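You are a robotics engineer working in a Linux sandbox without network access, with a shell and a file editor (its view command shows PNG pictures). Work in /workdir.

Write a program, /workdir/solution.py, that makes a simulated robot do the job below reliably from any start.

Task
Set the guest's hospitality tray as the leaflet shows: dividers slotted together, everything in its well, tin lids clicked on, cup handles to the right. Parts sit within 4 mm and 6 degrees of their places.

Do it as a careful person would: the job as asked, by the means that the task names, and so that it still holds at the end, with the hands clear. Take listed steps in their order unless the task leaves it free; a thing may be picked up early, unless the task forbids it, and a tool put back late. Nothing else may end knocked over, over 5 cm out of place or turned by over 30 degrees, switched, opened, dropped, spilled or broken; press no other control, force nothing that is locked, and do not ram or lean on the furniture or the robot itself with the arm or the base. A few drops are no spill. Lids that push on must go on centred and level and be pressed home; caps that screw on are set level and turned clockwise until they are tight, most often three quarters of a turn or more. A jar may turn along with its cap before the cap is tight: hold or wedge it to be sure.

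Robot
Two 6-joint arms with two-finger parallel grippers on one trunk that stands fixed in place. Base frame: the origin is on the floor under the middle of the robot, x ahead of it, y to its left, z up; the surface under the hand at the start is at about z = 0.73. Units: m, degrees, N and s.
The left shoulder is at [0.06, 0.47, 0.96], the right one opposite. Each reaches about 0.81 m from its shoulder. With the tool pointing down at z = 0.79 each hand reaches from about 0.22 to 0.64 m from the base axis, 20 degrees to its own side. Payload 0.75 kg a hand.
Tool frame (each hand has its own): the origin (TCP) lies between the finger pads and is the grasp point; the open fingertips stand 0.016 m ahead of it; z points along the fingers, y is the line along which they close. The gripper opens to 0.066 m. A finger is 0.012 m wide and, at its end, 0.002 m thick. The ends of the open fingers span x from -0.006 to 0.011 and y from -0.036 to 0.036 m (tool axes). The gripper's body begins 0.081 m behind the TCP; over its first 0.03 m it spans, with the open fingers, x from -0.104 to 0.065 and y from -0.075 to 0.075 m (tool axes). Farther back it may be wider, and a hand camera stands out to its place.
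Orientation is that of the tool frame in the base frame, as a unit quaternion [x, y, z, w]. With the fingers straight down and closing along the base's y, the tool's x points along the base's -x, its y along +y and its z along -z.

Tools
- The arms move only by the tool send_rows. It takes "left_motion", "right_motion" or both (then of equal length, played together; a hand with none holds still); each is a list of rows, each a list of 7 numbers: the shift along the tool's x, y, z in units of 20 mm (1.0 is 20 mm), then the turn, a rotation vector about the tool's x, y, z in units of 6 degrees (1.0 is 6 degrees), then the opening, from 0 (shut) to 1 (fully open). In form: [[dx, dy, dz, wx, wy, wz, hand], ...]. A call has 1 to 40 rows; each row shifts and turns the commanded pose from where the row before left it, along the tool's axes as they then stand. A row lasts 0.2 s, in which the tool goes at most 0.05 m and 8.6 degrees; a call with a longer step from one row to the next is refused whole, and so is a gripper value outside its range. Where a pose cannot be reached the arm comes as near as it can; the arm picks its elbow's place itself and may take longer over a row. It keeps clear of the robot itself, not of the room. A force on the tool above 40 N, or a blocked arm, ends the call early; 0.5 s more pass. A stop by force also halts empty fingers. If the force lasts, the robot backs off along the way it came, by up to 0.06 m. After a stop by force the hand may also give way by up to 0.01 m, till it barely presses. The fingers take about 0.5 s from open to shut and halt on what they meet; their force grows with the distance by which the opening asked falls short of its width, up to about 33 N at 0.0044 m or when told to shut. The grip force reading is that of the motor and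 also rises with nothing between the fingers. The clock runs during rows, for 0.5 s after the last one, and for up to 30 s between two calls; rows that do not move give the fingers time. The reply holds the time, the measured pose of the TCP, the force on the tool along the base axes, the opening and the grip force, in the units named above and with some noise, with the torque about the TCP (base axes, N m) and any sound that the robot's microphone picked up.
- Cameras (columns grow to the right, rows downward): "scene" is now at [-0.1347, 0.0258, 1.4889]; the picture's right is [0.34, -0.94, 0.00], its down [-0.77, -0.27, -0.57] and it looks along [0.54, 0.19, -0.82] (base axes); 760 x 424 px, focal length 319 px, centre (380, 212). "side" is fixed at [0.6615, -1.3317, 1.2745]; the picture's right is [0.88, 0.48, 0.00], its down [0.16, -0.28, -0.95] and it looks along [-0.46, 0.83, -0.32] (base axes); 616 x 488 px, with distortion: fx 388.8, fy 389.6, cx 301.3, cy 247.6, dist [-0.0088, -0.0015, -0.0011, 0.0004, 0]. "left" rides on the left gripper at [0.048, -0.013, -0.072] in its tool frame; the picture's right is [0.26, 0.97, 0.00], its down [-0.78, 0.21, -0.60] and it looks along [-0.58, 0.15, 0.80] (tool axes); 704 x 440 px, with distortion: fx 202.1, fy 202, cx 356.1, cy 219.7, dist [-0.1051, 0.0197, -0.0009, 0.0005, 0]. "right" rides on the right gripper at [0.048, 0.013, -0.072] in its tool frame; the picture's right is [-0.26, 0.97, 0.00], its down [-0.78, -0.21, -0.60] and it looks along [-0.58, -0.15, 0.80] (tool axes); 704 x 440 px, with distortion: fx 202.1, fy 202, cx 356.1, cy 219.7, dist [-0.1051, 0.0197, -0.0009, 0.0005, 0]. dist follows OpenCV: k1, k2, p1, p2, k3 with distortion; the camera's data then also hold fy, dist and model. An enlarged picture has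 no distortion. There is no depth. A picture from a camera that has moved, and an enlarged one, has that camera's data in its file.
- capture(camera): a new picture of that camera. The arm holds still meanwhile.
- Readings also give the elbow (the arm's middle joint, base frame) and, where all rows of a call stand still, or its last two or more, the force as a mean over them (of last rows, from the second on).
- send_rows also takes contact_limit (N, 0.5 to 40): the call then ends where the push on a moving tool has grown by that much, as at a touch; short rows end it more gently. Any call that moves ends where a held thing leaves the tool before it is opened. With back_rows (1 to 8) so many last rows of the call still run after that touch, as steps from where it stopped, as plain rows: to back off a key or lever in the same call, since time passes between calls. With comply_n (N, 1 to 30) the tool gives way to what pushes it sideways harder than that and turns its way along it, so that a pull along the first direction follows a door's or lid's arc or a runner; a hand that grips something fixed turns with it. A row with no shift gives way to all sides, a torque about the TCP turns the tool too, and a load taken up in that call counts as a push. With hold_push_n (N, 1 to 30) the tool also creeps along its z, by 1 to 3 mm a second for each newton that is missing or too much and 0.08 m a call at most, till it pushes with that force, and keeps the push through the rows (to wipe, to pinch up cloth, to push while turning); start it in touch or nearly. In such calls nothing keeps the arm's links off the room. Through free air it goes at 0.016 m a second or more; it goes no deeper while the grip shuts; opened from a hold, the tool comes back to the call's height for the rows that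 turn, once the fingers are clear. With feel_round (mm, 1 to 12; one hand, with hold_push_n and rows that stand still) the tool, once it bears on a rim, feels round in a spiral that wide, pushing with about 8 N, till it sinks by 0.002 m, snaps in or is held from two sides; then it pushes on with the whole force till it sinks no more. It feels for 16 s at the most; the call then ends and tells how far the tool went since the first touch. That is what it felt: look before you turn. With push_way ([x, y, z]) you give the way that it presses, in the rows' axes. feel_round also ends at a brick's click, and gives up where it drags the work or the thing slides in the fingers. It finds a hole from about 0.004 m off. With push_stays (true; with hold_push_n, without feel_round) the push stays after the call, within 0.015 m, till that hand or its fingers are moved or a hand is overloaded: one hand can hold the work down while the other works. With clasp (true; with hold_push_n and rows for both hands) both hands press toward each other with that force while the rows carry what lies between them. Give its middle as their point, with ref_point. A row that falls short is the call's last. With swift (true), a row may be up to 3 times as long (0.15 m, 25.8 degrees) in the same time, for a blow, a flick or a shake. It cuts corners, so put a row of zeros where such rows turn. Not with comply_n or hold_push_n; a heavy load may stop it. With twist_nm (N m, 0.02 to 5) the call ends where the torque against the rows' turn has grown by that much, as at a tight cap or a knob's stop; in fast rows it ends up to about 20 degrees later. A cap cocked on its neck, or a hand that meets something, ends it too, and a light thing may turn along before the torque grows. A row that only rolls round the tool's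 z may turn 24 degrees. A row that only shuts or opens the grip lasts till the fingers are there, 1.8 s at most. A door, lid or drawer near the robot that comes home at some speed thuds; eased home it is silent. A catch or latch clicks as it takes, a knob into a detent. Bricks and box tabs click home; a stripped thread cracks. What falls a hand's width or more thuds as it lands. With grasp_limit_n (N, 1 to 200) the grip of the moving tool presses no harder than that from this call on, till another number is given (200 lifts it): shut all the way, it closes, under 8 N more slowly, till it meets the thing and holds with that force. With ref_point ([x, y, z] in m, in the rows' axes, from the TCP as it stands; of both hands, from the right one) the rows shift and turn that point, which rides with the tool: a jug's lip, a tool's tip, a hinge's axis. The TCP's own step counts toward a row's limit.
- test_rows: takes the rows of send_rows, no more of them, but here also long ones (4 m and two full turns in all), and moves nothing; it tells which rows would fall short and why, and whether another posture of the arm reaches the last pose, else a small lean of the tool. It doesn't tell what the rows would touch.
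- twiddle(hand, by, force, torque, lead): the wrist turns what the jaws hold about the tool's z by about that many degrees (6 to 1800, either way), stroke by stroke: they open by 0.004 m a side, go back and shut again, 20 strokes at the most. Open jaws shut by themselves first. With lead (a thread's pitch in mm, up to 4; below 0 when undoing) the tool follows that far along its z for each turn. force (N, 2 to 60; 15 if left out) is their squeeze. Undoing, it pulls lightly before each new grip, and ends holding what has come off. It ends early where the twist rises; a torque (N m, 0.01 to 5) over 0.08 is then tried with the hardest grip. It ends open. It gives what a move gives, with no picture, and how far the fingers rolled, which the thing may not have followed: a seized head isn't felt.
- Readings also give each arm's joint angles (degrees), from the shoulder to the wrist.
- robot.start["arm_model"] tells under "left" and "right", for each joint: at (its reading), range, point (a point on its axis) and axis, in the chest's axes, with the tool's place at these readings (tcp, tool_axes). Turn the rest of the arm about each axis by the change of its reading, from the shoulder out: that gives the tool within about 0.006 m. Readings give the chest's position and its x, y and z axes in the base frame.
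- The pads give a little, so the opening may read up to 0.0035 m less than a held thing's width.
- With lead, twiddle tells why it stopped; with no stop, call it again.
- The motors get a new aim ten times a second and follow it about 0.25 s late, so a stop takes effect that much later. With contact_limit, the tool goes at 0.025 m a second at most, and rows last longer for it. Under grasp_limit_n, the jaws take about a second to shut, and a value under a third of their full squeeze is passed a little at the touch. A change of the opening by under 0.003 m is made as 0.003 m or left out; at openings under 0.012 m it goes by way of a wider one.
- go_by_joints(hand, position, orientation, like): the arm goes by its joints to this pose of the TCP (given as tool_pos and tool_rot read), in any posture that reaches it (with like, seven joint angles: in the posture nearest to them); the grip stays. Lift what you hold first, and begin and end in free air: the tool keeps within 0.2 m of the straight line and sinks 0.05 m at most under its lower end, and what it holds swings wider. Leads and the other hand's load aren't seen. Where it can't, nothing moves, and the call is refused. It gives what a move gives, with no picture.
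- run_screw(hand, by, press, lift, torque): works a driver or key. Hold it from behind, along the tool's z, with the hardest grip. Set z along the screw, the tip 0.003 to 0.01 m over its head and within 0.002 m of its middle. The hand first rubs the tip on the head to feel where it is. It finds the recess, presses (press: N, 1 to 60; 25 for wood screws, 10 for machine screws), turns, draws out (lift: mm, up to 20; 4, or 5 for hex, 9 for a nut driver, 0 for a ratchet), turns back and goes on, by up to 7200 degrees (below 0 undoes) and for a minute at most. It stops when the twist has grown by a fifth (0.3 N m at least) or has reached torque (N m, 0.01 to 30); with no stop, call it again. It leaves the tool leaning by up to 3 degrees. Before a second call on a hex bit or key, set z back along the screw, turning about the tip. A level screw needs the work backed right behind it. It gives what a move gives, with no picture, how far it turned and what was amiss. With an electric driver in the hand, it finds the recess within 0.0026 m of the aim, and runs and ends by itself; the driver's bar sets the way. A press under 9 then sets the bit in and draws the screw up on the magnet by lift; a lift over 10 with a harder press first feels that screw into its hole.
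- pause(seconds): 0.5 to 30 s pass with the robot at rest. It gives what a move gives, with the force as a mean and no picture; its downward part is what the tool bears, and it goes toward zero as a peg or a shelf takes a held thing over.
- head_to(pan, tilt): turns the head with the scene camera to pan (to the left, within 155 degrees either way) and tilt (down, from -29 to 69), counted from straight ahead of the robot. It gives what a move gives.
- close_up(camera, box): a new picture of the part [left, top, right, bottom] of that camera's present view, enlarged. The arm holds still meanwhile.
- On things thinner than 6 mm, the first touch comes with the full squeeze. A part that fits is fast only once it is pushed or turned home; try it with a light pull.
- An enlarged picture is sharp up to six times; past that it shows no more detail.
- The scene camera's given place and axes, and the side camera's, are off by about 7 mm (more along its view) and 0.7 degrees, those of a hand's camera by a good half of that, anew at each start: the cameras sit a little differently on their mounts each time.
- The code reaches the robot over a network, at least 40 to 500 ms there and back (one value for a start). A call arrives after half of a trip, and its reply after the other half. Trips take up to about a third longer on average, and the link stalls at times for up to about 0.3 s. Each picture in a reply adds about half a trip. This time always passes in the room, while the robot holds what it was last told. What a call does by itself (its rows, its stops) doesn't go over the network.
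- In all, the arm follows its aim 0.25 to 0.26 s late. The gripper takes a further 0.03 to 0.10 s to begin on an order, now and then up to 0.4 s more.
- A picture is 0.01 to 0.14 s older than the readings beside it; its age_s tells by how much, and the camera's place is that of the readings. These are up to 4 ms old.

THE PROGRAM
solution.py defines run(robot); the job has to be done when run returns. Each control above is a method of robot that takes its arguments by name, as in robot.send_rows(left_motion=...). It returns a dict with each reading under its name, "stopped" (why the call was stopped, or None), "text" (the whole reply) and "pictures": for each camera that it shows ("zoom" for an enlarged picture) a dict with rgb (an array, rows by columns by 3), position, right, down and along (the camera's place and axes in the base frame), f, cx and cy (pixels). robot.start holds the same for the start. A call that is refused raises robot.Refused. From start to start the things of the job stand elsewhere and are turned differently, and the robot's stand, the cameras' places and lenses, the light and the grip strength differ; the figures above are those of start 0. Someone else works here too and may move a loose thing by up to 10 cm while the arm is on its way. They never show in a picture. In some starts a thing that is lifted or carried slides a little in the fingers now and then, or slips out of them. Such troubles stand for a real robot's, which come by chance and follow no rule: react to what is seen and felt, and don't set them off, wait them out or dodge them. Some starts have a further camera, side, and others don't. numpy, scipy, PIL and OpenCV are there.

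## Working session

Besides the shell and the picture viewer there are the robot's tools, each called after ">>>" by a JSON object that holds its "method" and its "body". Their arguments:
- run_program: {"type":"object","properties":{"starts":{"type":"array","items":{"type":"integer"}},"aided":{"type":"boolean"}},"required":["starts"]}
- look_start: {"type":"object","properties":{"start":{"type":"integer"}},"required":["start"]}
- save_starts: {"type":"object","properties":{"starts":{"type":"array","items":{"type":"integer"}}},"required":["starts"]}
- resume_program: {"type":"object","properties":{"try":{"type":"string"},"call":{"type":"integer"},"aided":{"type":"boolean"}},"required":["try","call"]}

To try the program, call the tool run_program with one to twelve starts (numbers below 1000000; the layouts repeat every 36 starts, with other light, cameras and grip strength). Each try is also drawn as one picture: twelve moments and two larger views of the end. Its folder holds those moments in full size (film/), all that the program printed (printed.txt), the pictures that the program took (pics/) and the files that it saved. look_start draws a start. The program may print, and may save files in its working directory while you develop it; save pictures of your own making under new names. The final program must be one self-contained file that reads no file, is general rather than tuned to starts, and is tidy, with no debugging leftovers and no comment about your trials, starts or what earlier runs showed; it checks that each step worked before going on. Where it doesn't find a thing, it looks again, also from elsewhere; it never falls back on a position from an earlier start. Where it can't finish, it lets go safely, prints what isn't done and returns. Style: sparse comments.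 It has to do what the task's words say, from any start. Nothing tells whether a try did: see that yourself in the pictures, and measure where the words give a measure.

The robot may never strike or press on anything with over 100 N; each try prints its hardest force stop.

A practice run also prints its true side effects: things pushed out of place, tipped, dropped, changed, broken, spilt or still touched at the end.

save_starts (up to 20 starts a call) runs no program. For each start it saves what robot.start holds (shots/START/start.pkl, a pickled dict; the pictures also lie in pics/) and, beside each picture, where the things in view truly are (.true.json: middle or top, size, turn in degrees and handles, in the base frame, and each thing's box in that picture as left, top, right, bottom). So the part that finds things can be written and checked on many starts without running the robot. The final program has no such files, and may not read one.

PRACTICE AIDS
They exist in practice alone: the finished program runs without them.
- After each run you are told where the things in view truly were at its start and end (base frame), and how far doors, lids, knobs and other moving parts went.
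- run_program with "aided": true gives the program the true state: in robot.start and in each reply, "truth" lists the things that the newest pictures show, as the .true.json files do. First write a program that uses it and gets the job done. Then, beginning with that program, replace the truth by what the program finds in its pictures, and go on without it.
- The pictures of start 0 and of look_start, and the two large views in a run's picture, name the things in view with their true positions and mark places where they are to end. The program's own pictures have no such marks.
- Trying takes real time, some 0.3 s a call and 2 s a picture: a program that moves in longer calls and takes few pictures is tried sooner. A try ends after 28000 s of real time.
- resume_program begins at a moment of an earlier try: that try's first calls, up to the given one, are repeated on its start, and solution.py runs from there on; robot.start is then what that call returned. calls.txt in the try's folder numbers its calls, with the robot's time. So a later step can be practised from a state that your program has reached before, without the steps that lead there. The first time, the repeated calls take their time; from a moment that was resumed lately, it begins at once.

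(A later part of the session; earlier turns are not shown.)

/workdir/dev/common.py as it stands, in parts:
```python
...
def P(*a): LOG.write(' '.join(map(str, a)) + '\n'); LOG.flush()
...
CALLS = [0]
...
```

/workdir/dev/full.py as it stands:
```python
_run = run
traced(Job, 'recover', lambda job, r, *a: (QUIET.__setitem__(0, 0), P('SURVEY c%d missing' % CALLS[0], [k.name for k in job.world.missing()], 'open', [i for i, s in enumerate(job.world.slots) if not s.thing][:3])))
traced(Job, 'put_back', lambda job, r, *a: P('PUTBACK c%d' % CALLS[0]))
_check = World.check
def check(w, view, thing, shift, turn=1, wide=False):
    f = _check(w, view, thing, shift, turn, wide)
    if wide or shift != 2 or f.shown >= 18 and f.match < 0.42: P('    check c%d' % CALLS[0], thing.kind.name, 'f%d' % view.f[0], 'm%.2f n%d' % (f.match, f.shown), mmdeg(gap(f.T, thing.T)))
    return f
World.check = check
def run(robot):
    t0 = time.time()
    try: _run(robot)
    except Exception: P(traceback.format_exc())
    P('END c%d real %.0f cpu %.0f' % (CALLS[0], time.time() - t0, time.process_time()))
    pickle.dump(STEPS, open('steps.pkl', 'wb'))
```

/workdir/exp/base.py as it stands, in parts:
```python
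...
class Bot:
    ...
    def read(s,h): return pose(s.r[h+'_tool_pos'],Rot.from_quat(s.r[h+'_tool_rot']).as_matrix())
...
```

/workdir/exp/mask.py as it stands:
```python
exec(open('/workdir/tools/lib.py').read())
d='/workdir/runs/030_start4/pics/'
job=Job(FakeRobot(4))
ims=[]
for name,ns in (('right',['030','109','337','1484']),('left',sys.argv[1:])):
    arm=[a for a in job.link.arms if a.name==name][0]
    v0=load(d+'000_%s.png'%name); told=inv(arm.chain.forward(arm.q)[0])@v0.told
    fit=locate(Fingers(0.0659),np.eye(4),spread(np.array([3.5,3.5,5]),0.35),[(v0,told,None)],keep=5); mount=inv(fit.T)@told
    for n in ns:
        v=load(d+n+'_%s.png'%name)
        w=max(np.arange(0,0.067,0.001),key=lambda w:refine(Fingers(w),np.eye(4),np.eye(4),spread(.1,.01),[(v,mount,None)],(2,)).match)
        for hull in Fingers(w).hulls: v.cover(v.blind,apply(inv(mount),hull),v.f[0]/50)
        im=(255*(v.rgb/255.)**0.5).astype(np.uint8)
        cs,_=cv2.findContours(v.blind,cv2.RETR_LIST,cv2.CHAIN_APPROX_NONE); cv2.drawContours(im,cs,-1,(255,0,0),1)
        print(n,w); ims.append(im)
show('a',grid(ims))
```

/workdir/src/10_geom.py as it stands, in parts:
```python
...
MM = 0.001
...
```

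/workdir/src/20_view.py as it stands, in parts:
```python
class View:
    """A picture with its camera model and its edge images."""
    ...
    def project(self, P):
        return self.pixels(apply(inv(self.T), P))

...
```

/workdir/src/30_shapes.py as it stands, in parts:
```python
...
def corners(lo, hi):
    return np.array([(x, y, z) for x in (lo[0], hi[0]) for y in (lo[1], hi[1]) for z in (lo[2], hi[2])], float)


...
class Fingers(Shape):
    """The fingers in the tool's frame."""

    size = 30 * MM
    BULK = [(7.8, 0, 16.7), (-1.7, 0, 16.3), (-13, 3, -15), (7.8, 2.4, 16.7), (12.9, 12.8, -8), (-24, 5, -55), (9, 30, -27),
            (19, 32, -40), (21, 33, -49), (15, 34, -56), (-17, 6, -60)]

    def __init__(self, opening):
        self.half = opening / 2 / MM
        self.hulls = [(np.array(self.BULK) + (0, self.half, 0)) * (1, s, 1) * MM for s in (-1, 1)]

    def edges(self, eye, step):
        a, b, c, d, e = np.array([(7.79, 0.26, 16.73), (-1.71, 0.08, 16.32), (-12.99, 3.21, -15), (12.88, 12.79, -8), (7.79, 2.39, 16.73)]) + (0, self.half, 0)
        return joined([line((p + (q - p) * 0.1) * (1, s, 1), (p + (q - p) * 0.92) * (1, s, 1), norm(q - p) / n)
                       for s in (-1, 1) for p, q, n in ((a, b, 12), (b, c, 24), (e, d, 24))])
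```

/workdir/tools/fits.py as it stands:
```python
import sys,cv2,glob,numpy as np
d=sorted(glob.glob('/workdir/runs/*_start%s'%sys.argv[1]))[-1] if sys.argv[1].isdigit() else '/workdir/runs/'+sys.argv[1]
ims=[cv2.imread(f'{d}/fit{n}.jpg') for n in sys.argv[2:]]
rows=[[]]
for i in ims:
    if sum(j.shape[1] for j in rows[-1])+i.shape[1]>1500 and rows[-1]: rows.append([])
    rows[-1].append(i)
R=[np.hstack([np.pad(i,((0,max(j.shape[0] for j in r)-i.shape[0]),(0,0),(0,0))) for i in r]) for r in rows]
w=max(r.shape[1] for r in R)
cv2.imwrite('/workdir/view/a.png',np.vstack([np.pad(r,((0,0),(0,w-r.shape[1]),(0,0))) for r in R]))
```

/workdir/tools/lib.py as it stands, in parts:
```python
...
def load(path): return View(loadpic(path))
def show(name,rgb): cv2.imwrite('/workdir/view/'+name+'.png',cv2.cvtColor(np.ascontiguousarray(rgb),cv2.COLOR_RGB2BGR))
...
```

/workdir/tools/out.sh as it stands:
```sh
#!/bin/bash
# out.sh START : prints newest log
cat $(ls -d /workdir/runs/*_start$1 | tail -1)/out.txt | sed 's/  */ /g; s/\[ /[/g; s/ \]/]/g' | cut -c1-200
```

View /workdir/view/a.png

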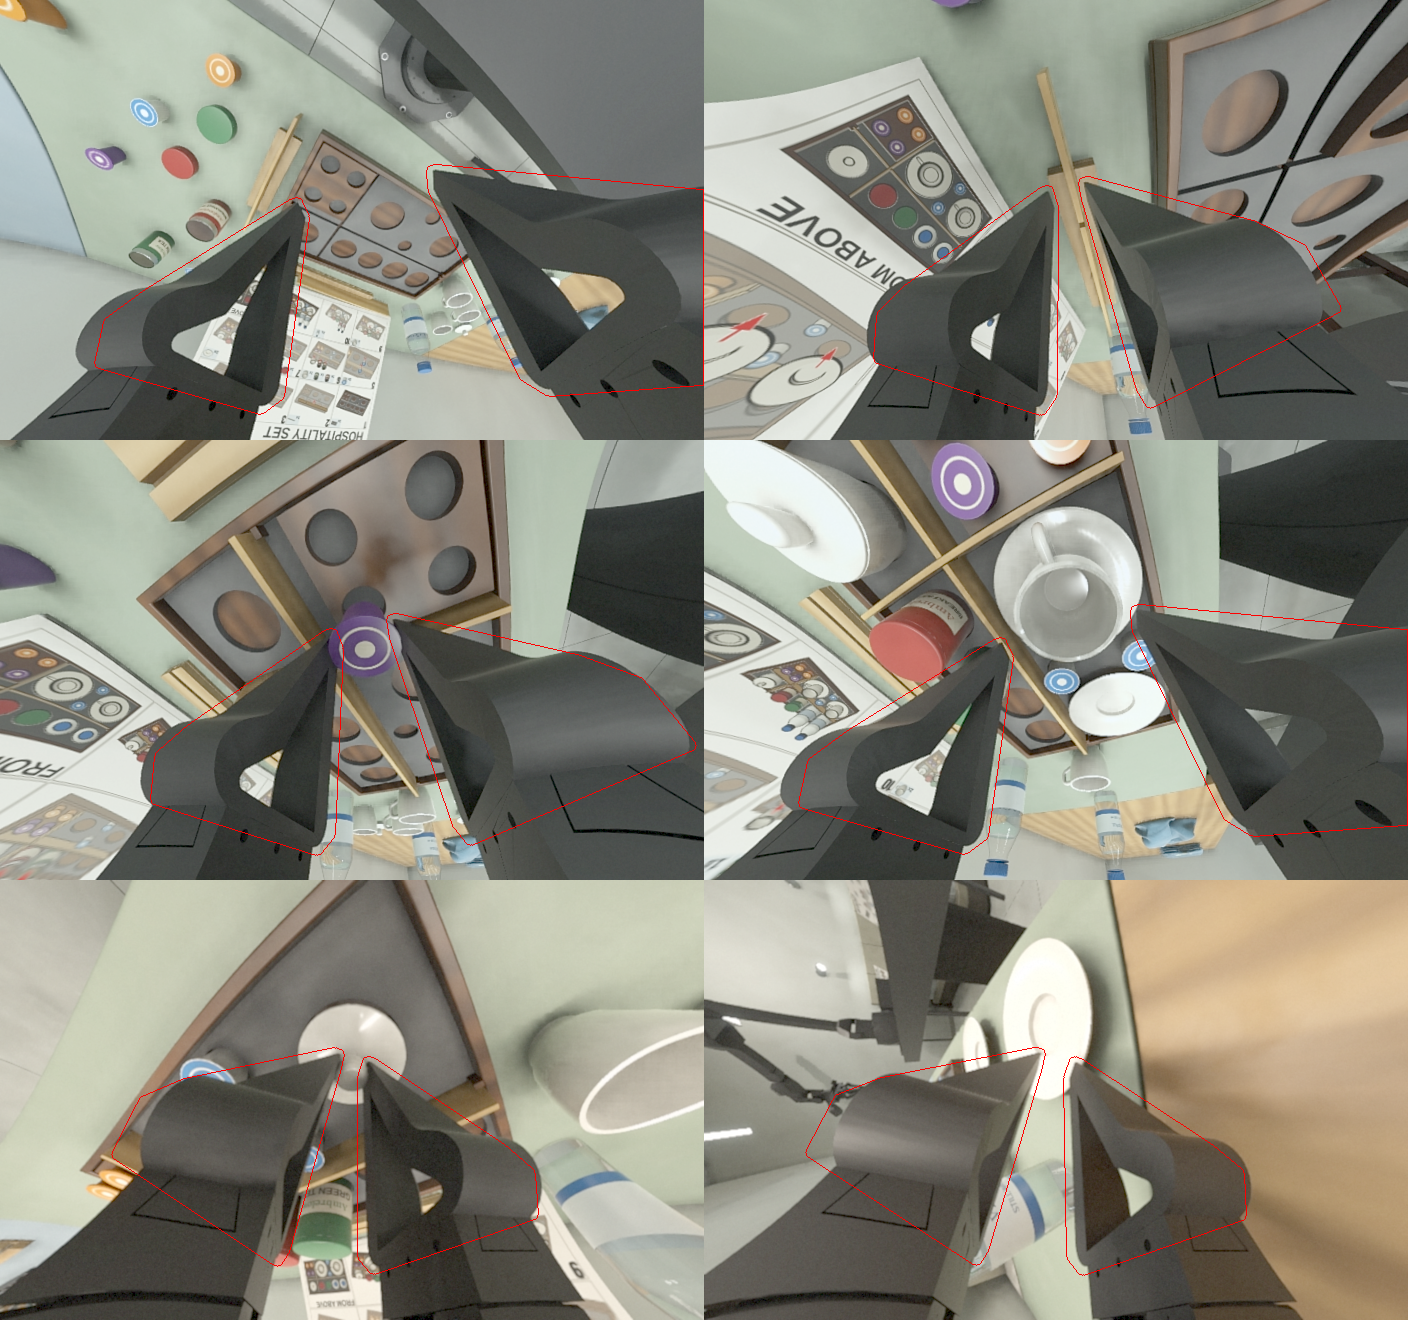

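```bash
cd /workdir && python - <<'E'
def sub(f,a,b):
    s=open(f).read(); assert s.count(a)==1,(f,a,s.count(a)); open(f,'w').write(s.replace(a,b))
sub('src/30_shapes.py','''(15, 34, -56), (-17, 6, -60)]
''','''(15, 34, -56), (-17, 6, -60)]
    BASE = corners((-17, 6, -90), (21, 36, -50))
''')
sub('src/30_shapes.py','''[(np.array(self.BULK) + (0, self.half, 0)) * (1, s, 1) * MM for s in (-1, 1)]''','''[(np.array(part) + (0, self.half, 0)) * (1, s, 1) * MM for part in (self.BULK, self.BASE) for s in (-1, 1)]''')
E
python exp/mask.py 1160 1278 >/dev/null; python -c "
import cv2; im=cv2.imread('/workdir/view/a.png'); cv2.imwrite('/workdir/view/a.png',cv2.resize(im,None,fx=.7,fy=.7,interpolation=cv2.INTER_AREA))"; for s in 0 2 3; do echo == $s; tools/out.sh $s | grep "PLACED\|TROUBLE\|END\|!!\|Error\|PUTBACK" | grep -v "bottle has been" | cut -c1-130 | awk '{k=$0; sub(/c[0-9]+/,"",k); if (k==p) n++; else {if(n) print "   x" n; n=0; print}; p=k}' | head -70; done
```

```text
== 0
 PLACED c183 long divider [0.51 0.38 0.09 0.02] tilt 0.1 t 237
 PLACED c427 strong capsule [-0.28 0.49 0.6 109.83] tilt 0.2 t 496
 PLACED c482 strong capsule [-0.73 0.43 0.67 110.17] tilt 0.1 t 540
 PLACED c539 mild capsule [-0.92 0.68 0.39 130.02] tilt 0.3 t 586
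 PLACED c583 mild capsule [-0.99 0.95 0.49 89.98] tilt 0.1 t 621
 PLACED c639 milk [-2.27 1.87 -0.13 -170.29] tilt 0.1 t 671
 PLACED c686 milk [-0.52 1.02 -0.34 -109.53] tilt 0.1 t 718
 PLACED c737 milk [-0.71 0.47 0.12 140.04] tilt 0.1 t 769
 PLACED c788 green tin [-0.63 1.24 0.05 -119.91] tilt 0.2 t 819
 PLACED c837 red tin [-0.91 0.42 -0.17 130.76] tilt 0.2 t 860
 PLACED c898 sugar bowl [0.45 0.41 -0.34 110.39] tilt 0.0 t 922
 PLACED c1029 green lid [-0.77 0.62 -0.16 19.82] tilt 0.5 t 1066
 PLACED c1101 red lid [0.52 -0.71 0.36 -139.73] tilt 0.7 t 1131
 PLACED c1234 sugar lid [1. 0.53 -0.41 40.07] tilt 0.1 t 1252
 PLACED c1341 saucer [-0.92 -0.6 -0.64 -0.] tilt 0.1 t 1356
 PLACED c1400 saucer [1.28 0.79 -0.47 -0.] tilt 0.1 t 1409
 PLACED c1472 cup [-1.07 0.34 -0.76 0.04] tilt 0.2 t 1470
 PLACED c1595 bottle [-0.06 0.4 1.01 39.92] tilt 0.1 t 1560
 PLACED c1660 bottle [0.47 1.28 0.93 61.47] tilt 0.2 t 1613
END c2151 real 3506 cpu 258
== 2
 PLACED c191 long divider [0. -0.71 -1.05 0.11] tilt 0.5 t 238
 PLACED c296 long divider [2.12 0.96 -2.07 -0.01] tilt 0.6 t 323
 PLACED c371 short divider [0.46 0.15 -1.7 -0.06] tilt 0.4 t 398
 PLACED c481 strong capsule [0.49 -1.56 -0.25 -40.56] tilt 0.1 t 514
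PUTBACK c529
   x1
 PLACED c645 strong capsule [1.36 -1.44 1.2 40.45] tilt 0.1 t 678
PUTBACK c706
   x1
 PLACED c836 mild capsule [0.18 -0.97 0.85 80.84] tilt 0.1 t 865
 PLACED c889 mild capsule [1.57 -2.31 0.42 -49.62] tilt 0.1 t 910
 PLACED c967 mild capsule [0.37 -0.89 0.59 -59.84] tilt 0.2 t 987
 PLACED c1084 milk [0.58 -0.53 -0.16 -109.93] tilt 0.1 t 1098
 PLACED c1198 milk [-0.3 -0.45 -0.77 169.9] tilt 0.1 t 1209
 PLACED c1246 green tin [0.4 -0.9 -0.54 -50.09] tilt 0.1 t 1251
 PLACED c1297 red tin [-0.19 -0.14 -1.29 -50.44] tilt 0.2 t 1296
 PLACED c1361 sugar bowl [-0.34 -0.36 -0.96 -120.] tilt 0.2 t 1355
 PLACED c1424 green lid [0.45 -0.75 0.02 -60.07] tilt 0.3 t 1413
 PLACED c1495 red lid [-0.11 0.16 0.28 -40.14] tilt 0.6 t 1474
 PLACED c1599 sugar lid [-0.47 -0.89 -0.6 -140.07] tilt 0.3 t 1573
 PLACED c1655 saucer [0.35 0.47 -1.02 0.] tilt 0.1 t 1619
 PLACED c1783 saucer [-0.13 -0.2 -0.95 0.] tilt 0.1 t 1727
 PLACED c1833 cup [-0.92 0.03 -0.49 0.23] tilt 0.2 t 1772
 PLACED c1887 cup [-1.39 0.39 -0.63 -0.35] tilt 0.2 t 1822
 PLACED c1943 bottle [0.13 0.08 1.05 -141.36] tilt 0.3 t 1872
PUTBACK c2009
   x3
 PLACED c2226 long divider [0.56 0.21 -0.11 0.01] tilt 0.3 t 2146
PUTBACK c2284
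   x7
END c2780 real 4215 cpu 193
== 3
 PLACED c157 long divider [0.07 0.13 -1.49 -0.02] tilt 0.2 t 212
 PLACED c256 short divider [-0.26 1.52 -1.05 -0.08] tilt 0.1 t 333
 PLACED c331 strong capsule [-1.59 1.7 0.37 109.6] tilt 0.1 t 416
 PLACED c389 strong capsule [1.07 -0.22 -0.41 129.8] tilt 0.3 t 475
 PLACED c497 mild capsule [-0.27 0.84 0.03 129.76] tilt 0.1 t 604
 PLACED c604 mild capsule [-0.56 1.09 0.05 99.93] tilt 0.6 t 729
 PLACED c647 milk [-0.53 1.63 -1.31 110.38] tilt 0.1 t 778
 PLACED c696 milk [0.57 0.11 -0.39 169.96] tilt 0.1 t 839
 PLACED c769 milk [-0.28 0.54 -0.5 -129.47] tilt 0.3 t 929
 PLACED c825 green tin [-1.26 1.36 0.01 -179.42] tilt 0.5 t 991
 PLACED c882 red tin [0.84 0.48 -0.64 109.04] tilt 0.2 t 1049
 !! 932 go_by_joints None ['heard: thud']
 !! 1035 send_rows None ['heard: thud, thud']
 PLACED c1161 red lid [0.37 0.06 -0.31 -129.48] tilt 0.4 t 1340
 PLACED c1215 saucer [1.3 0.1 -0.92 0.] tilt 0.3 t 1412
 PLACED c1267 saucer [-0.71 -1.79 -0.86 -0.] tilt 0.3 t 1478
 PLACED c1365 cup [1.39 1.1 -0.98 0.02] tilt 0.1 t 1586
 PLACED c1409 cup [-0.32 -0.95 -0.93 -0.01] tilt 0.2 t 1633
 PLACED c1470 bottle [-0.47 -0.59 1.15 67.02] tilt 0.2 t 1696
 PLACED c1528 bottle [0.81 1.59 0.67 70.61] tilt 0.2 t 1756
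END c1779 real 3417 cpu 189
```

View /workdir/view/a.png

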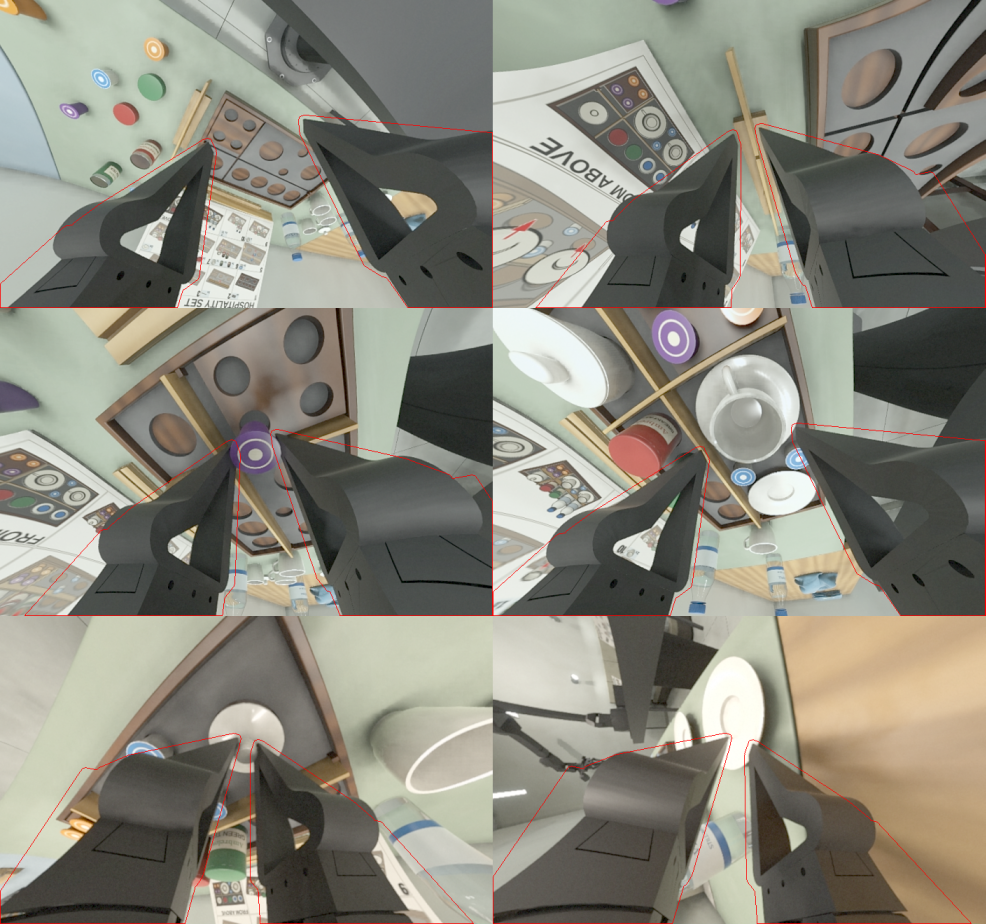

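```bash
cd /workdir && cat >> dev/full.py <<'E'
_print = print
def print(*a):
    P('TROUBLE c%d' % CALLS[0], *a)
    if not a[0].startswith('Looking'): _print(*a)
E
tools/out.sh 3 | awk '/PLACED c882/{p=1} p; /c1060/{exit}' | grep -v "check c.* f1280" | cut -c1-170 | head -80; sed -n '915,940p' runs/030_start3/calls.txt | tr '\n' ';'
```

```text
 PLACED c882 red tin [0.84 0.48 -0.64 109.04] tilt 0.2 t 1049
PICK c882 sugar bowl left [735.64 493.18 729.78] grasp [-0.97 0. 46.33] lean 24 q [3. 75. 31. -3. 50. 5.]
 travel c884 right [260.1 -700. 1029.9] err [1.17 -0.06 0.35 -0.09 -0.13 0.16]
 travel c886 left [734.68 493.21 916.59] err [0.15 -0.92 1.82 -0.05 -0.1 -0.09]
 check c888 bottle f202 m0.11 n112 [0.15 0.15 0.03 0.01 0.02 0.]
 fit253 c889 bottle m0.61 n127 d [-4.85 -4.08 1.24 -0.16 -0.21 -0.23] sd [0.23 0.16 0.18]
 check c889 bottle f449 m0.61 n207 [-4.85 -4.08 1.24 -0.16 -0.21 -0.23]
 travel c892 left [734.68 493.21 811.99] err [0.4 1.59 3.04 -0.09 -0.06 -0.12]
 fit254 c893 bowl m0.96 n486 d [-0.14 0.07 2.25 -0.03 -0.22 -0.13] sd [0.1 0.09 0.1]
 check c895 bottle f202 m0.15 n99 [-0.57 -0.06 -0.01 0.01 -0.01 -0.]
 fit255 c896 bottle m0.76 n68 d [-2.55 -5.55 3.63 0.12 0.04 0.1] sd [0.49 0.49 0.46]
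 check c896 bottle f179 m0.76 n89 [-2.55 -5.55 3.63 0.12 0.04 0.1]
 straight c897 err [-0.19 -0.09 1.03 -0.16 0.09 0.18] F [6. 0.4 3.2] w 66.1
 fit256 c898 bowl m0.96 n638 d [0. 0.25 -1.01 -0.04 -0.01 0.22] sd [0.08 0.06 0.07]
 lower c907 err [-0.39 0.19 -0.81 -0. -0.56 0.06]
 grip c909 w 55.5 f 22.9
 straight c912 err [-0.74 -0.13 0.31 0.21 0.19 -0.03] F [14.6 1.4 -5.9] w 55.5
 fit257 c913 bowl m0.96 n405 d [-0.64 0.12 -0.02 0.16 0.76 0.] sd [0.08 0.06 0.06]
 HELD [0.59 0.12 -0.25 -0.15 0.76 0.07] w 55.5
PUT c913 sugar bowl [90.72 -187.05 0.04]
 travel c916 left [309.49 -29.18 792.33] err [-0.55 0.51 -0.35 0.25 0.04 0.05]
 fit258 c918 bowl m0.96 n580 d [0.01 -0.05 -0.02 -0.02 0. -0.] sd [0.08 0.09 0.06]
 fit259 c918 tray m0.90 n146 d [0.2 -0.24 -0.05 -0. 0.04 -0.02] sd [0.43 0.24 0.25]
 look_down c918 True thing-goal [-0.75 0.84 15.55] tilt 0.2 w 55.5
 straight c919 err [-0.65 2.1 -1.39 0.38 0.11 0.06] F [-2. 4.6 2.5] w 55.5
 lower c920 err [0.15 0.03 -0.21 -0.19 0.06 0.03]
 fit260 c922 bowl m0.98 n588 d [0.01 0.01 0.01 0. -0.01 0.] sd [0.08 0.09 0.06]
 fit261 c922 tray m0.88 n168 d [-0.1 0.27 -0.52 0. 0.05 0.02] sd [0.37 0.22 0.22]
 look_down c922 True thing-goal [0.21 -0.16 6.16] tilt 0.2 w 55.5
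 lower c923 err [0.14 0.11 -0.05 -0.12 0.05 -0.01]
 sink c925 err [0.4 -1.23 -1.07 -0.35 -0.21 -0.6] F [-1.1 1.5 3.7]
 fit262 c928 bowl m0.97 n585 d [-0.01 0.02 0. 0.04 0.02 0.] sd [0.08 0.09 0.06]
 fit263 c928 tray m0.88 n159 d [-0.16 0.4 -0.57 0.06 0.16 0.01] sd [0.63 0.27 0.29]
 look_down c928 True thing-goal [0.86 -2.04 -0.73] tilt 0.7 w 55.5
 grip c929 w 62.3 f 0.0
 !! 932 go_by_joints None ['heard: thud']
 straight c932 err [-0.31 -0.26 -0.16 -0.25 0.07 -0.14] F [-0.4 1.7 -5.4] w 62.3
 fit264 c933 tray m0.78 n107 d [-0.63 0.21 -0.72 -0.01 0.09 -0.01] sd [0.46 0.26 0.29]
 fit265 c934 bowl m0.15 n101 d [1.53 -0.21 1.9 0.16 1.16 0.01] sd [0.41 0.42 0.36]
 fit266 c934 bowl m0.19 n124 d [4.66 1.4 0.15 0.06 0.24 -0.01] sd [0.38 0.41 0.35]
 grip c935 w 66.1 f 0.1
 straight c938 err [0.1 0.8 -0.15 -0.01 -0.04 0.32] F [-0.2 2.7 -5.2] w 66.1
 travel c940 left [260.1 700. 1029.9] err [0.26 0.39 -0.8 0.07 -0.13 -0.23]
SURVEY c947 missing ['sugar bowl'] open [10, 11, 12]
SURVEY c954 missing ['sugar bowl'] open [10, 11, 12]
SURVEY c961 missing ['sugar bowl'] open [10, 11, 12]
SURVEY c968 missing ['sugar bowl'] open [10, 11, 12]
SURVEY c975 missing ['sugar bowl'] open [10, 11, 12]
SURVEY c982 missing ['sugar bowl'] open [10, 11, 12]
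SURVEY c989 missing ['sugar bowl'] open [10, 11, 12]
SURVEY c996 missing ['sugar bowl'] open [10, 11, 12]
PICK c996 green lid right [552.19 -279. 730.14] grasp [2.35 0.86 19.5] lean 0 q [21. 60. 62. 3. 57. -0.]
 travel c999 right [554.52 -278.14 779.71] err [-0.62 -0.62 -0.52 -0.23 0.01 -0.06]
 fit283 c1000 lid m0.97 n278 d [-1.06 -0.64 0.88 0.06 -0.04 0.05] sd [0.06 0.04 0.11]
 straight c1004 err [0.73 -0.87 -0.14 -0.13 -0.07 0.09] F [2.9 2.1 3.5] w 60.8
 fit284 c1005 lid m0.96 n381 d [0.66 0.64 0.34 0.05 -0.07 0.01] sd [0.05 0.03 0.08]
 lower c1011 err [0.47 0.08 0.45 0.42 -0.22 0.02]
 grip c1013 w 47.5 f 19.2
 straight c1017 err [-0.61 -0.7 -1.35 -0.16 0.09 0.1] F [-0.6 0.1 -5.9] w 47.5
 fit285 c1018 lid m0.93 n240 d [-1.23 -0.4 -1.09 -0.53 0.24 0.] sd [0.08 0.04 0.13]
 HELD [1.29 0.05 1.08 0.41 0.41 -0.] w 47.5
PUT c1018 green lid [90.2 -216.7 0.]
 travel c1020 right [281.88 -26.87 766.61] err [-0.02 -0.81 0. -0.24 0.01 -0.02]
 fit286 c1022 lid m0.91 n316 d [0.03 -0.04 0.01 0.05 0.04 0.] sd [0.06 0.08 0.14]
 fit287 c1022 tray m0.88 n176 d [0.43 -0.61 0.71 0.06 -0.04 -0.01] sd [0.4 0.24 0.25]
 look_down c1022 True thing-goal [-0.4 -0.36 15.58] tilt 0.3 w 47.5
 straight c1024 err [1.39 -0.49 0.27 -0.06 -0.09 -0.09] F [1.1 3.3 3.2] w 47.5
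 lower c1025 err [-0.35 0.27 -1.44 0.17 0.37 -0.22]
 fit288 c1027 lid m0.92 n316 d [-0. 0. -0.02 0.02 0.08 0.] sd [0.06 0.08 0.14]
 fit289 c1027 tray m0.90 n152 d [0.16 0.2 0.1 0.04 0. 0.01] sd [0.38 0.23 0.21]
 look_down c1027 True thing-goal [-0.53 0.11 4.51] tilt 0.5 w 47.5
 lower c1028 err [0.3 -0.13 -0.07 0.34 0.18 -0.1]
 sink c1031 err [-0.59 -0.99 -3.18 0.16 -0.04 -0.03] F [-1.5 -3.9 3.1]
 fit290 c1034 lid m0.88 n303 d [-0.03 -0. 0.01 -0.19 0.16 0.] sd [0.06 0.08 0.14]
 fit291 c1034 tray m0.90 n115 d [-0.1 0.17 0.11 0.1 0.09 0.05] sd [0.53 0.28 0.3]
 look_down c1034 True thing-goal [-0.53 -0.99 -3.49] tilt 0.2 w 47.5
 !! 1035 send_rows None ['heard: thud, thud']
 grip c1035 w 53.6 f 0.1
 straight c1038 err [0.82 0.06 0.1 0.06 -0.21 -0.33] F [2.7 4.7 -4.4] w 53.6
 fit292 c1039 tray m0.83 n185 d [0.54 0.86 0.52 0.1 -0.02 -0.03] sd [0.43 0.23 0.25]
915 1101.8 s send_rows;916 1102.8 s go_by_joints;917 1103.1 s capture;918 1103.6 s close_up;919 1104.9 s go_by_joints;920 1105.9 s go_by_joints;921 1106.2 s capture;922 1106.7 s close_up;923 1108.0 s go_by_joints;924 1109.0 s go_by_joints;925 1110.1 s go_by_joints;926 1111.1 s go_by_joints;927 1111.4 s capture;928 1111.9 s close_up;929 1114.2 s send_rows;930 1115.2 s go_by_joints;931 1116.3 s go_by_joints;932 1117.3 s go_by_joints;933 1117.7 s capture;934 1118.2 s close_up;935 1119.8 s send_rows;936 1120.9 s go_by_joints;937 1121.9 s go_by_joints;938 1123.0 s go_by_joints;939 1130.4 s send_rows;940 1131.5 s go_by_joints;
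```

View /workdir/runs/030_start3/film.png

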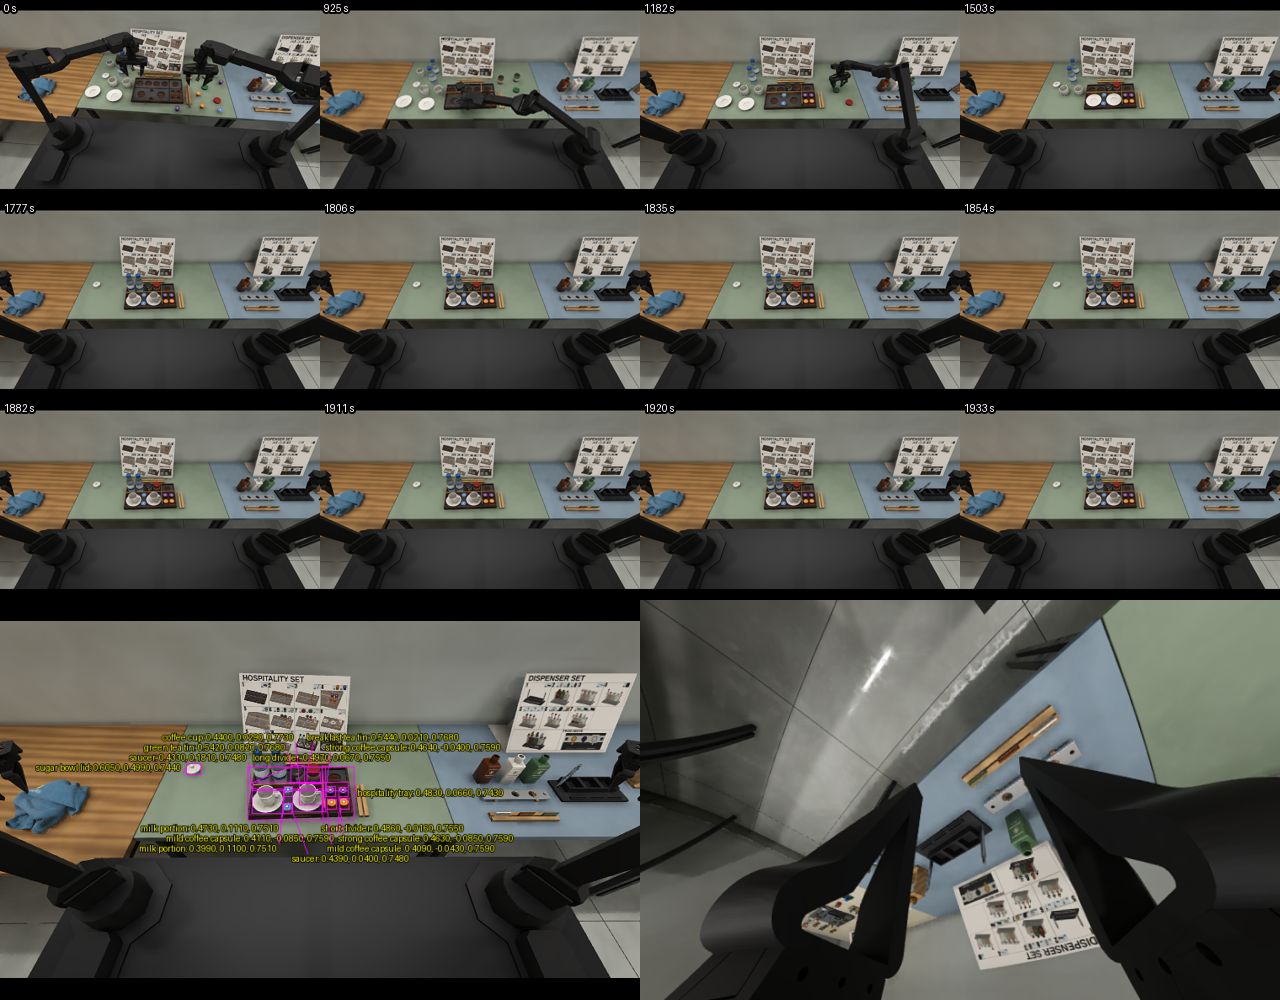

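```bash
cd /workdir && tools/out.sh 0 | awk '/PLACED c183/{p=1} p; /SURVEY c2[5-9]/{exit}' | grep -v "check c.* f1280" | cut -c1-170 | head -60; tools/out.sh 0 | grep SURVEY | awk '{k=$0; sub(/c[0-9]+/,"",k); if (k!=p) print; p=k}'
```

```text
SURVEY c25 missing [] open [0, 1, 2]
SURVEY c207 missing [] open [1, 2, 3]
SURVEY c920 missing [] open [1, 11, 12]
SURVEY c1129 missing [] open [1, 13, 14]
SURVEY c1254 missing [] open [1, 14, 15]
SURVEY c1420 missing ['cup'] open [1, 16, 17]
SURVEY c1486 missing ['cup'] open [1, 17, 18]
SURVEY c1673 missing ['cup'] open [1, 17]
```

View /workdir/runs/030_start0/film.png

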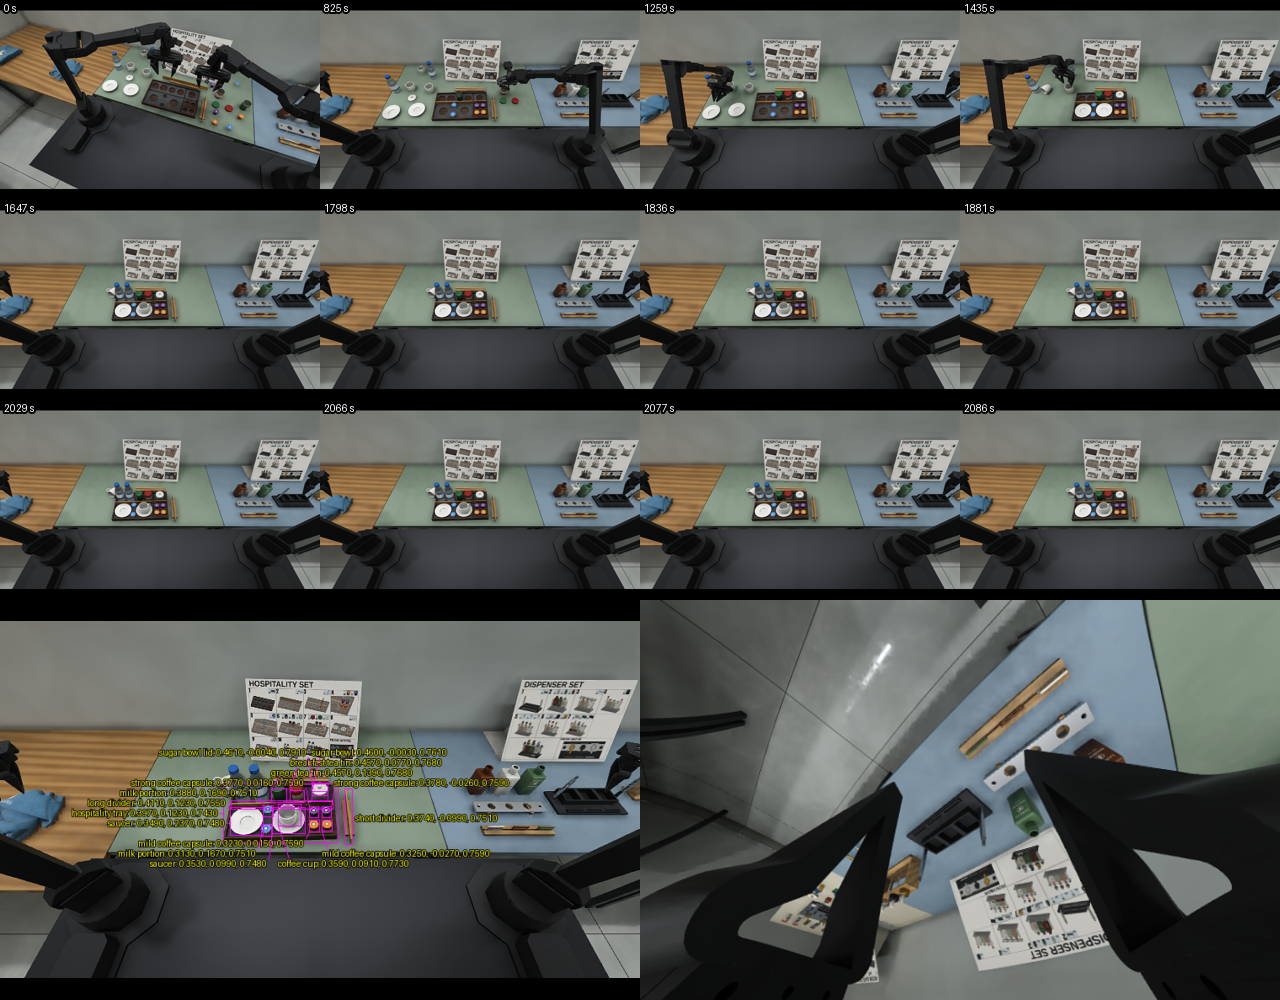

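```bash
cd /workdir && tools/out.sh 0 | awk '/PLACED c183/{p=1} p' | grep -v "check c.* f1280" | cut -c1-150 | head -42; tools/out.sh 0 | grep "check c.* cup f1280" | cut -c1-100 | awk 'NR%4==1'; ls runs/030_start0/pano*.pkl | tr '\n' ' ' | sed 's/runs.030_start0.//g'
```

```text
 PLACED c183 long divider [0.51 0.38 0.09 0.02] tilt 0.1 t 237
 travel c185 left [260.1 699.9 1030.] err [0.1 0.09 0.56 0.1 -0. -0.3]
 travel c187 right [364.4 -131.13 782.2] err [0.28 -0.52 -0.45 0.08 -0.03 -0.03]
 fit106 c189 divider m0.77 n217 d [0.57 -0.34 0.88 0.59 -0.09 0.09] sd [0.88 1.76 1.02]
 fit107 c189 Divider m0.09 n7 d [0.17 0.02 0.04 -0. 0. -0.] sd [0.3 0.45 0.5]
 travel c191 right [393.4 -130.69 782.47] err [0.33 -1.36 -0.3 0.1 0.14 -0.18]
 fit108 c193 divider m0.91 n274 d [-0.69 1.92 -1.01 0.57 -0.16 -0.19] sd [0.12 0.77 0.49]
 fit109 c193 Divider m0.57 n47 d [0. 0.11 0.34 -0. -0. -0.] sd [0.08 0.43 0.37]
 grip c194 w 65.9 f 0.0
 straight c198 err [0.08 0. -2.13 -0.16 0.01 0.36] F [-1.5 1.1 -6.2] w 65.9
 travel c200 right [260.1 -700.1 1030.] err [-0.02 -0.28 0. -0.05 0.19 0.08]
SURVEY c207 missing [] open [1, 2, 3]
 travel c209 right [364.37 -131.13 782.22] err [1.03 0.21 0.78 0.05 -0.16 -0.04]
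 fit120 c211 divider m0.63 n178 d [-0.16 0.57 1.23 0.58 -0.08 0.05] sd [0.7 1.43 0.84]
 fit121 c211 Divider m0.12 n10 d [-0.07 -0.03 -0.05 0. -0. -0.] sd [0.23 0.48 0.6]
 travel c213 right [392.8 -129.9 782.93] err [-0.22 -0.71 -0.5 0.02 0.05 0.05]
 fit122 c215 divider m0.92 n279 d [-0.24 0.57 -1.62 0.55 -0.15 -0.26] sd [0.12 0.61 0.41]
 fit123 c215 Divider m0.61 n51 d [-0.01 0.08 0.31 -0. -0. -0.] sd [0.08 0.43 0.38]
 grip c216 w 65.9 f 0.1
 straight c221 err [0.67 -0.23 -1.63 -0.12 -0.31 0.42] F [-0.9 0.1 -6.] w 65.9
 travel c223 right [260.1 -700.1 1030.] err [-0.47 -0.26 0.11 -0.06 0.02 -0.04]
SURVEY c230 missing [] open [1, 2, 3]
 travel c232 right [364.4 -131.14 782.2] err [0.8 0.4 -0.04 0.01 -0.04 -0.21]
 fit134 c234 divider m0.77 n216 d [0.3 0.11 0.64 0.69 0.02 -0.02] sd [0.79 1.4 0.83]
 fit135 c234 Divider m0.06 n5 d [0.02 -0.02 -0.04 0. -0. 0.] sd [0.31 0.47 0.55]
 travel c235 right [393.25 -130.41 782.62] err [0.59 -0.72 -0.36 -0.18 -0.29 0.11]
 fit136 c237 divider m0.92 n272 d [0.06 1.17 -0.32 0.43 -0.12 -0.13] sd [0.13 0.75 0.47]
 fit137 c237 Divider m0.60 n51 d [0.02 0.12 0.32 -0. -0. -0.] sd [0.08 0.43 0.37]
 grip c238 w 65.9 f 0.1
 straight c242 err [0.08 -0.59 -1.8 -0.24 0.06 0.31] F [-0.8 -1.4 -5.2] w 65.9
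 travel c244 right [260.1 -700.1 1030.] err [-0.49 0.35 0.29 -0.02 0.04 -0.01]
SURVEY c251 missing [] open [1, 2, 3]
 travel c253 right [364.39 -131.13 782.23] err [1.17 0.59 0.43 0.22 -0.09 -0.11]
 fit148 c255 divider m0.78 n221 d [0.03 0.04 0.27 0.67 0.02 0.05] sd [0.91 0.98 0.6]
 fit149 c255 Divider m0.05 n4 d [0.08 0.01 0.01 -0. 0. -0.] sd [0.39 0.45 0.51]
 travel c257 right [393.03 -130.5 782.41] err [-0.05 -0.58 -0.29 -0.25 0.01 -0.05]
 fit150 c259 divider m0.92 n277 d [-0.03 1.07 -0.17 0.37 -0.12 -0.22] sd [0.12 0.61 0.4]
 fit151 c259 Divider m0.60 n51 d [0.01 0.11 0.33 -0. -0. -0.] sd [0.08 0.43 0.37]
 grip c260 w 65.9 f 0.0
 straight c266 err [0.03 -0.24 -2.1 -0.24 0.09 0.07] F [-1. 0.4 -5.2] w 65.9
 travel c268 right [260.1 -700.1 1030.] err [-0.33 -0.02 0.18 0.08 0.32 0.11]
SURVEY c275 missing [] open [1, 2, 3]
 check c1406 cup f1280 m0.08 n198 [0.12 -1.1 -0.17 0. 0. 0.33]
 check c1507 cup f1280 m0.77 n264 [-0.14 -0.18 0.09 0.08 -0.11 0.84]
 check c1535 cup f1280 m0.79 n264 [-0.12 -0.17 0.09 0.08 -0.11 -0.25]
 check c1741 cup f1280 m0.79 n263 [-0.14 -0.19 0.08 0.08 -0.11 -0.58]
 check c1833 cup f1280 m0.77 n264 [-0.13 -0.16 0.08 0.08 -0.11 1.26]
 check c1879 cup f1280 m0.77 n263 [-0.14 -0.18 0.09 0.08 -0.11 -0.23]
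 check c1907 cup f1280 m0.78 n263 [-0.15 -0.17 0.08 0.08 -0.11 -0.36]
 check c1981 cup f1280 m0.78 n263 [-0.15 -0.18 0.08 0.08 -0.11 -0.27]
 check c2072 cup f1280 m0.77 n263 [-0.11 -0.17 0.09 0.08 -0.11 -0.28]
 check c2116 cup f1280 m0.78 n264 [-0.12 -0.16 0.09 0.08 -0.11 -0.59]
 check c2144 cup f1280 m0.79 n264 [-0.13 -0.16 0.08 0.08 -0.11 1.46]
pano.pkl pano100.pkl pano1129.pkl pano1155.pkl pano1181.pkl pano1254.pkl pano1274.pkl pano128.pkl pano1294.pkl pano1420.pkl pano1486.pkl pano1493.pkl pano1500.pkl pano1507.pkl pano1514.pkl pano1521.pkl pano1528.pkl pano1535.pkl pano1673.pkl pano1695.pkl pano1717.pkl pano1741.pkl pano1764.pkl pano1787.pkl pano1809.pkl pano1833.pkl pano1858.pkl pano1865.pkl pano1872.pkl pano1879.pkl pano1886.pkl pano1893.pkl pano1900.pkl pano1907.pkl pano1914.pkl pano1937.pkl pano1960.pkl pano1981.pkl pano2004.pkl pano2027.pkl pano2050.pkl pano207.pkl pano2072.pkl pano2095.pkl pano2102.pkl pano2109.pkl pano2116.pkl pano2123.pkl pano2130.pkl pano2137.pkl pano2144.pkl pano2151.pkl pano230.pkl pano251.pkl pano275.pkl pano299.pkl pano323.pkl pano347.pkl pano372.pkl pano73.pkl pano920.pkl pano940.pkl pano960.pkl 
```

```bash
cd /workdir && python tools/fits.py 030_start0 108 109 && python - <<'E'
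exec(open('/workdir/tools/lib.py').read())
ims=[]
for n in (1294,1420,2151):
    v=View(pickle.load(open(f'/workdir/runs/030_start0/pano{n}.pkl','rb')))
    uv=v.project(np.array([[0.45,0.22,0.76]]))[0].astype(int)
    ims.append(v.rgb[uv[1]-250:uv[1]+200,uv[0]-260:uv[0]+240])
show('b',np.hstack(ims))
E
```

```text
(no output)
```

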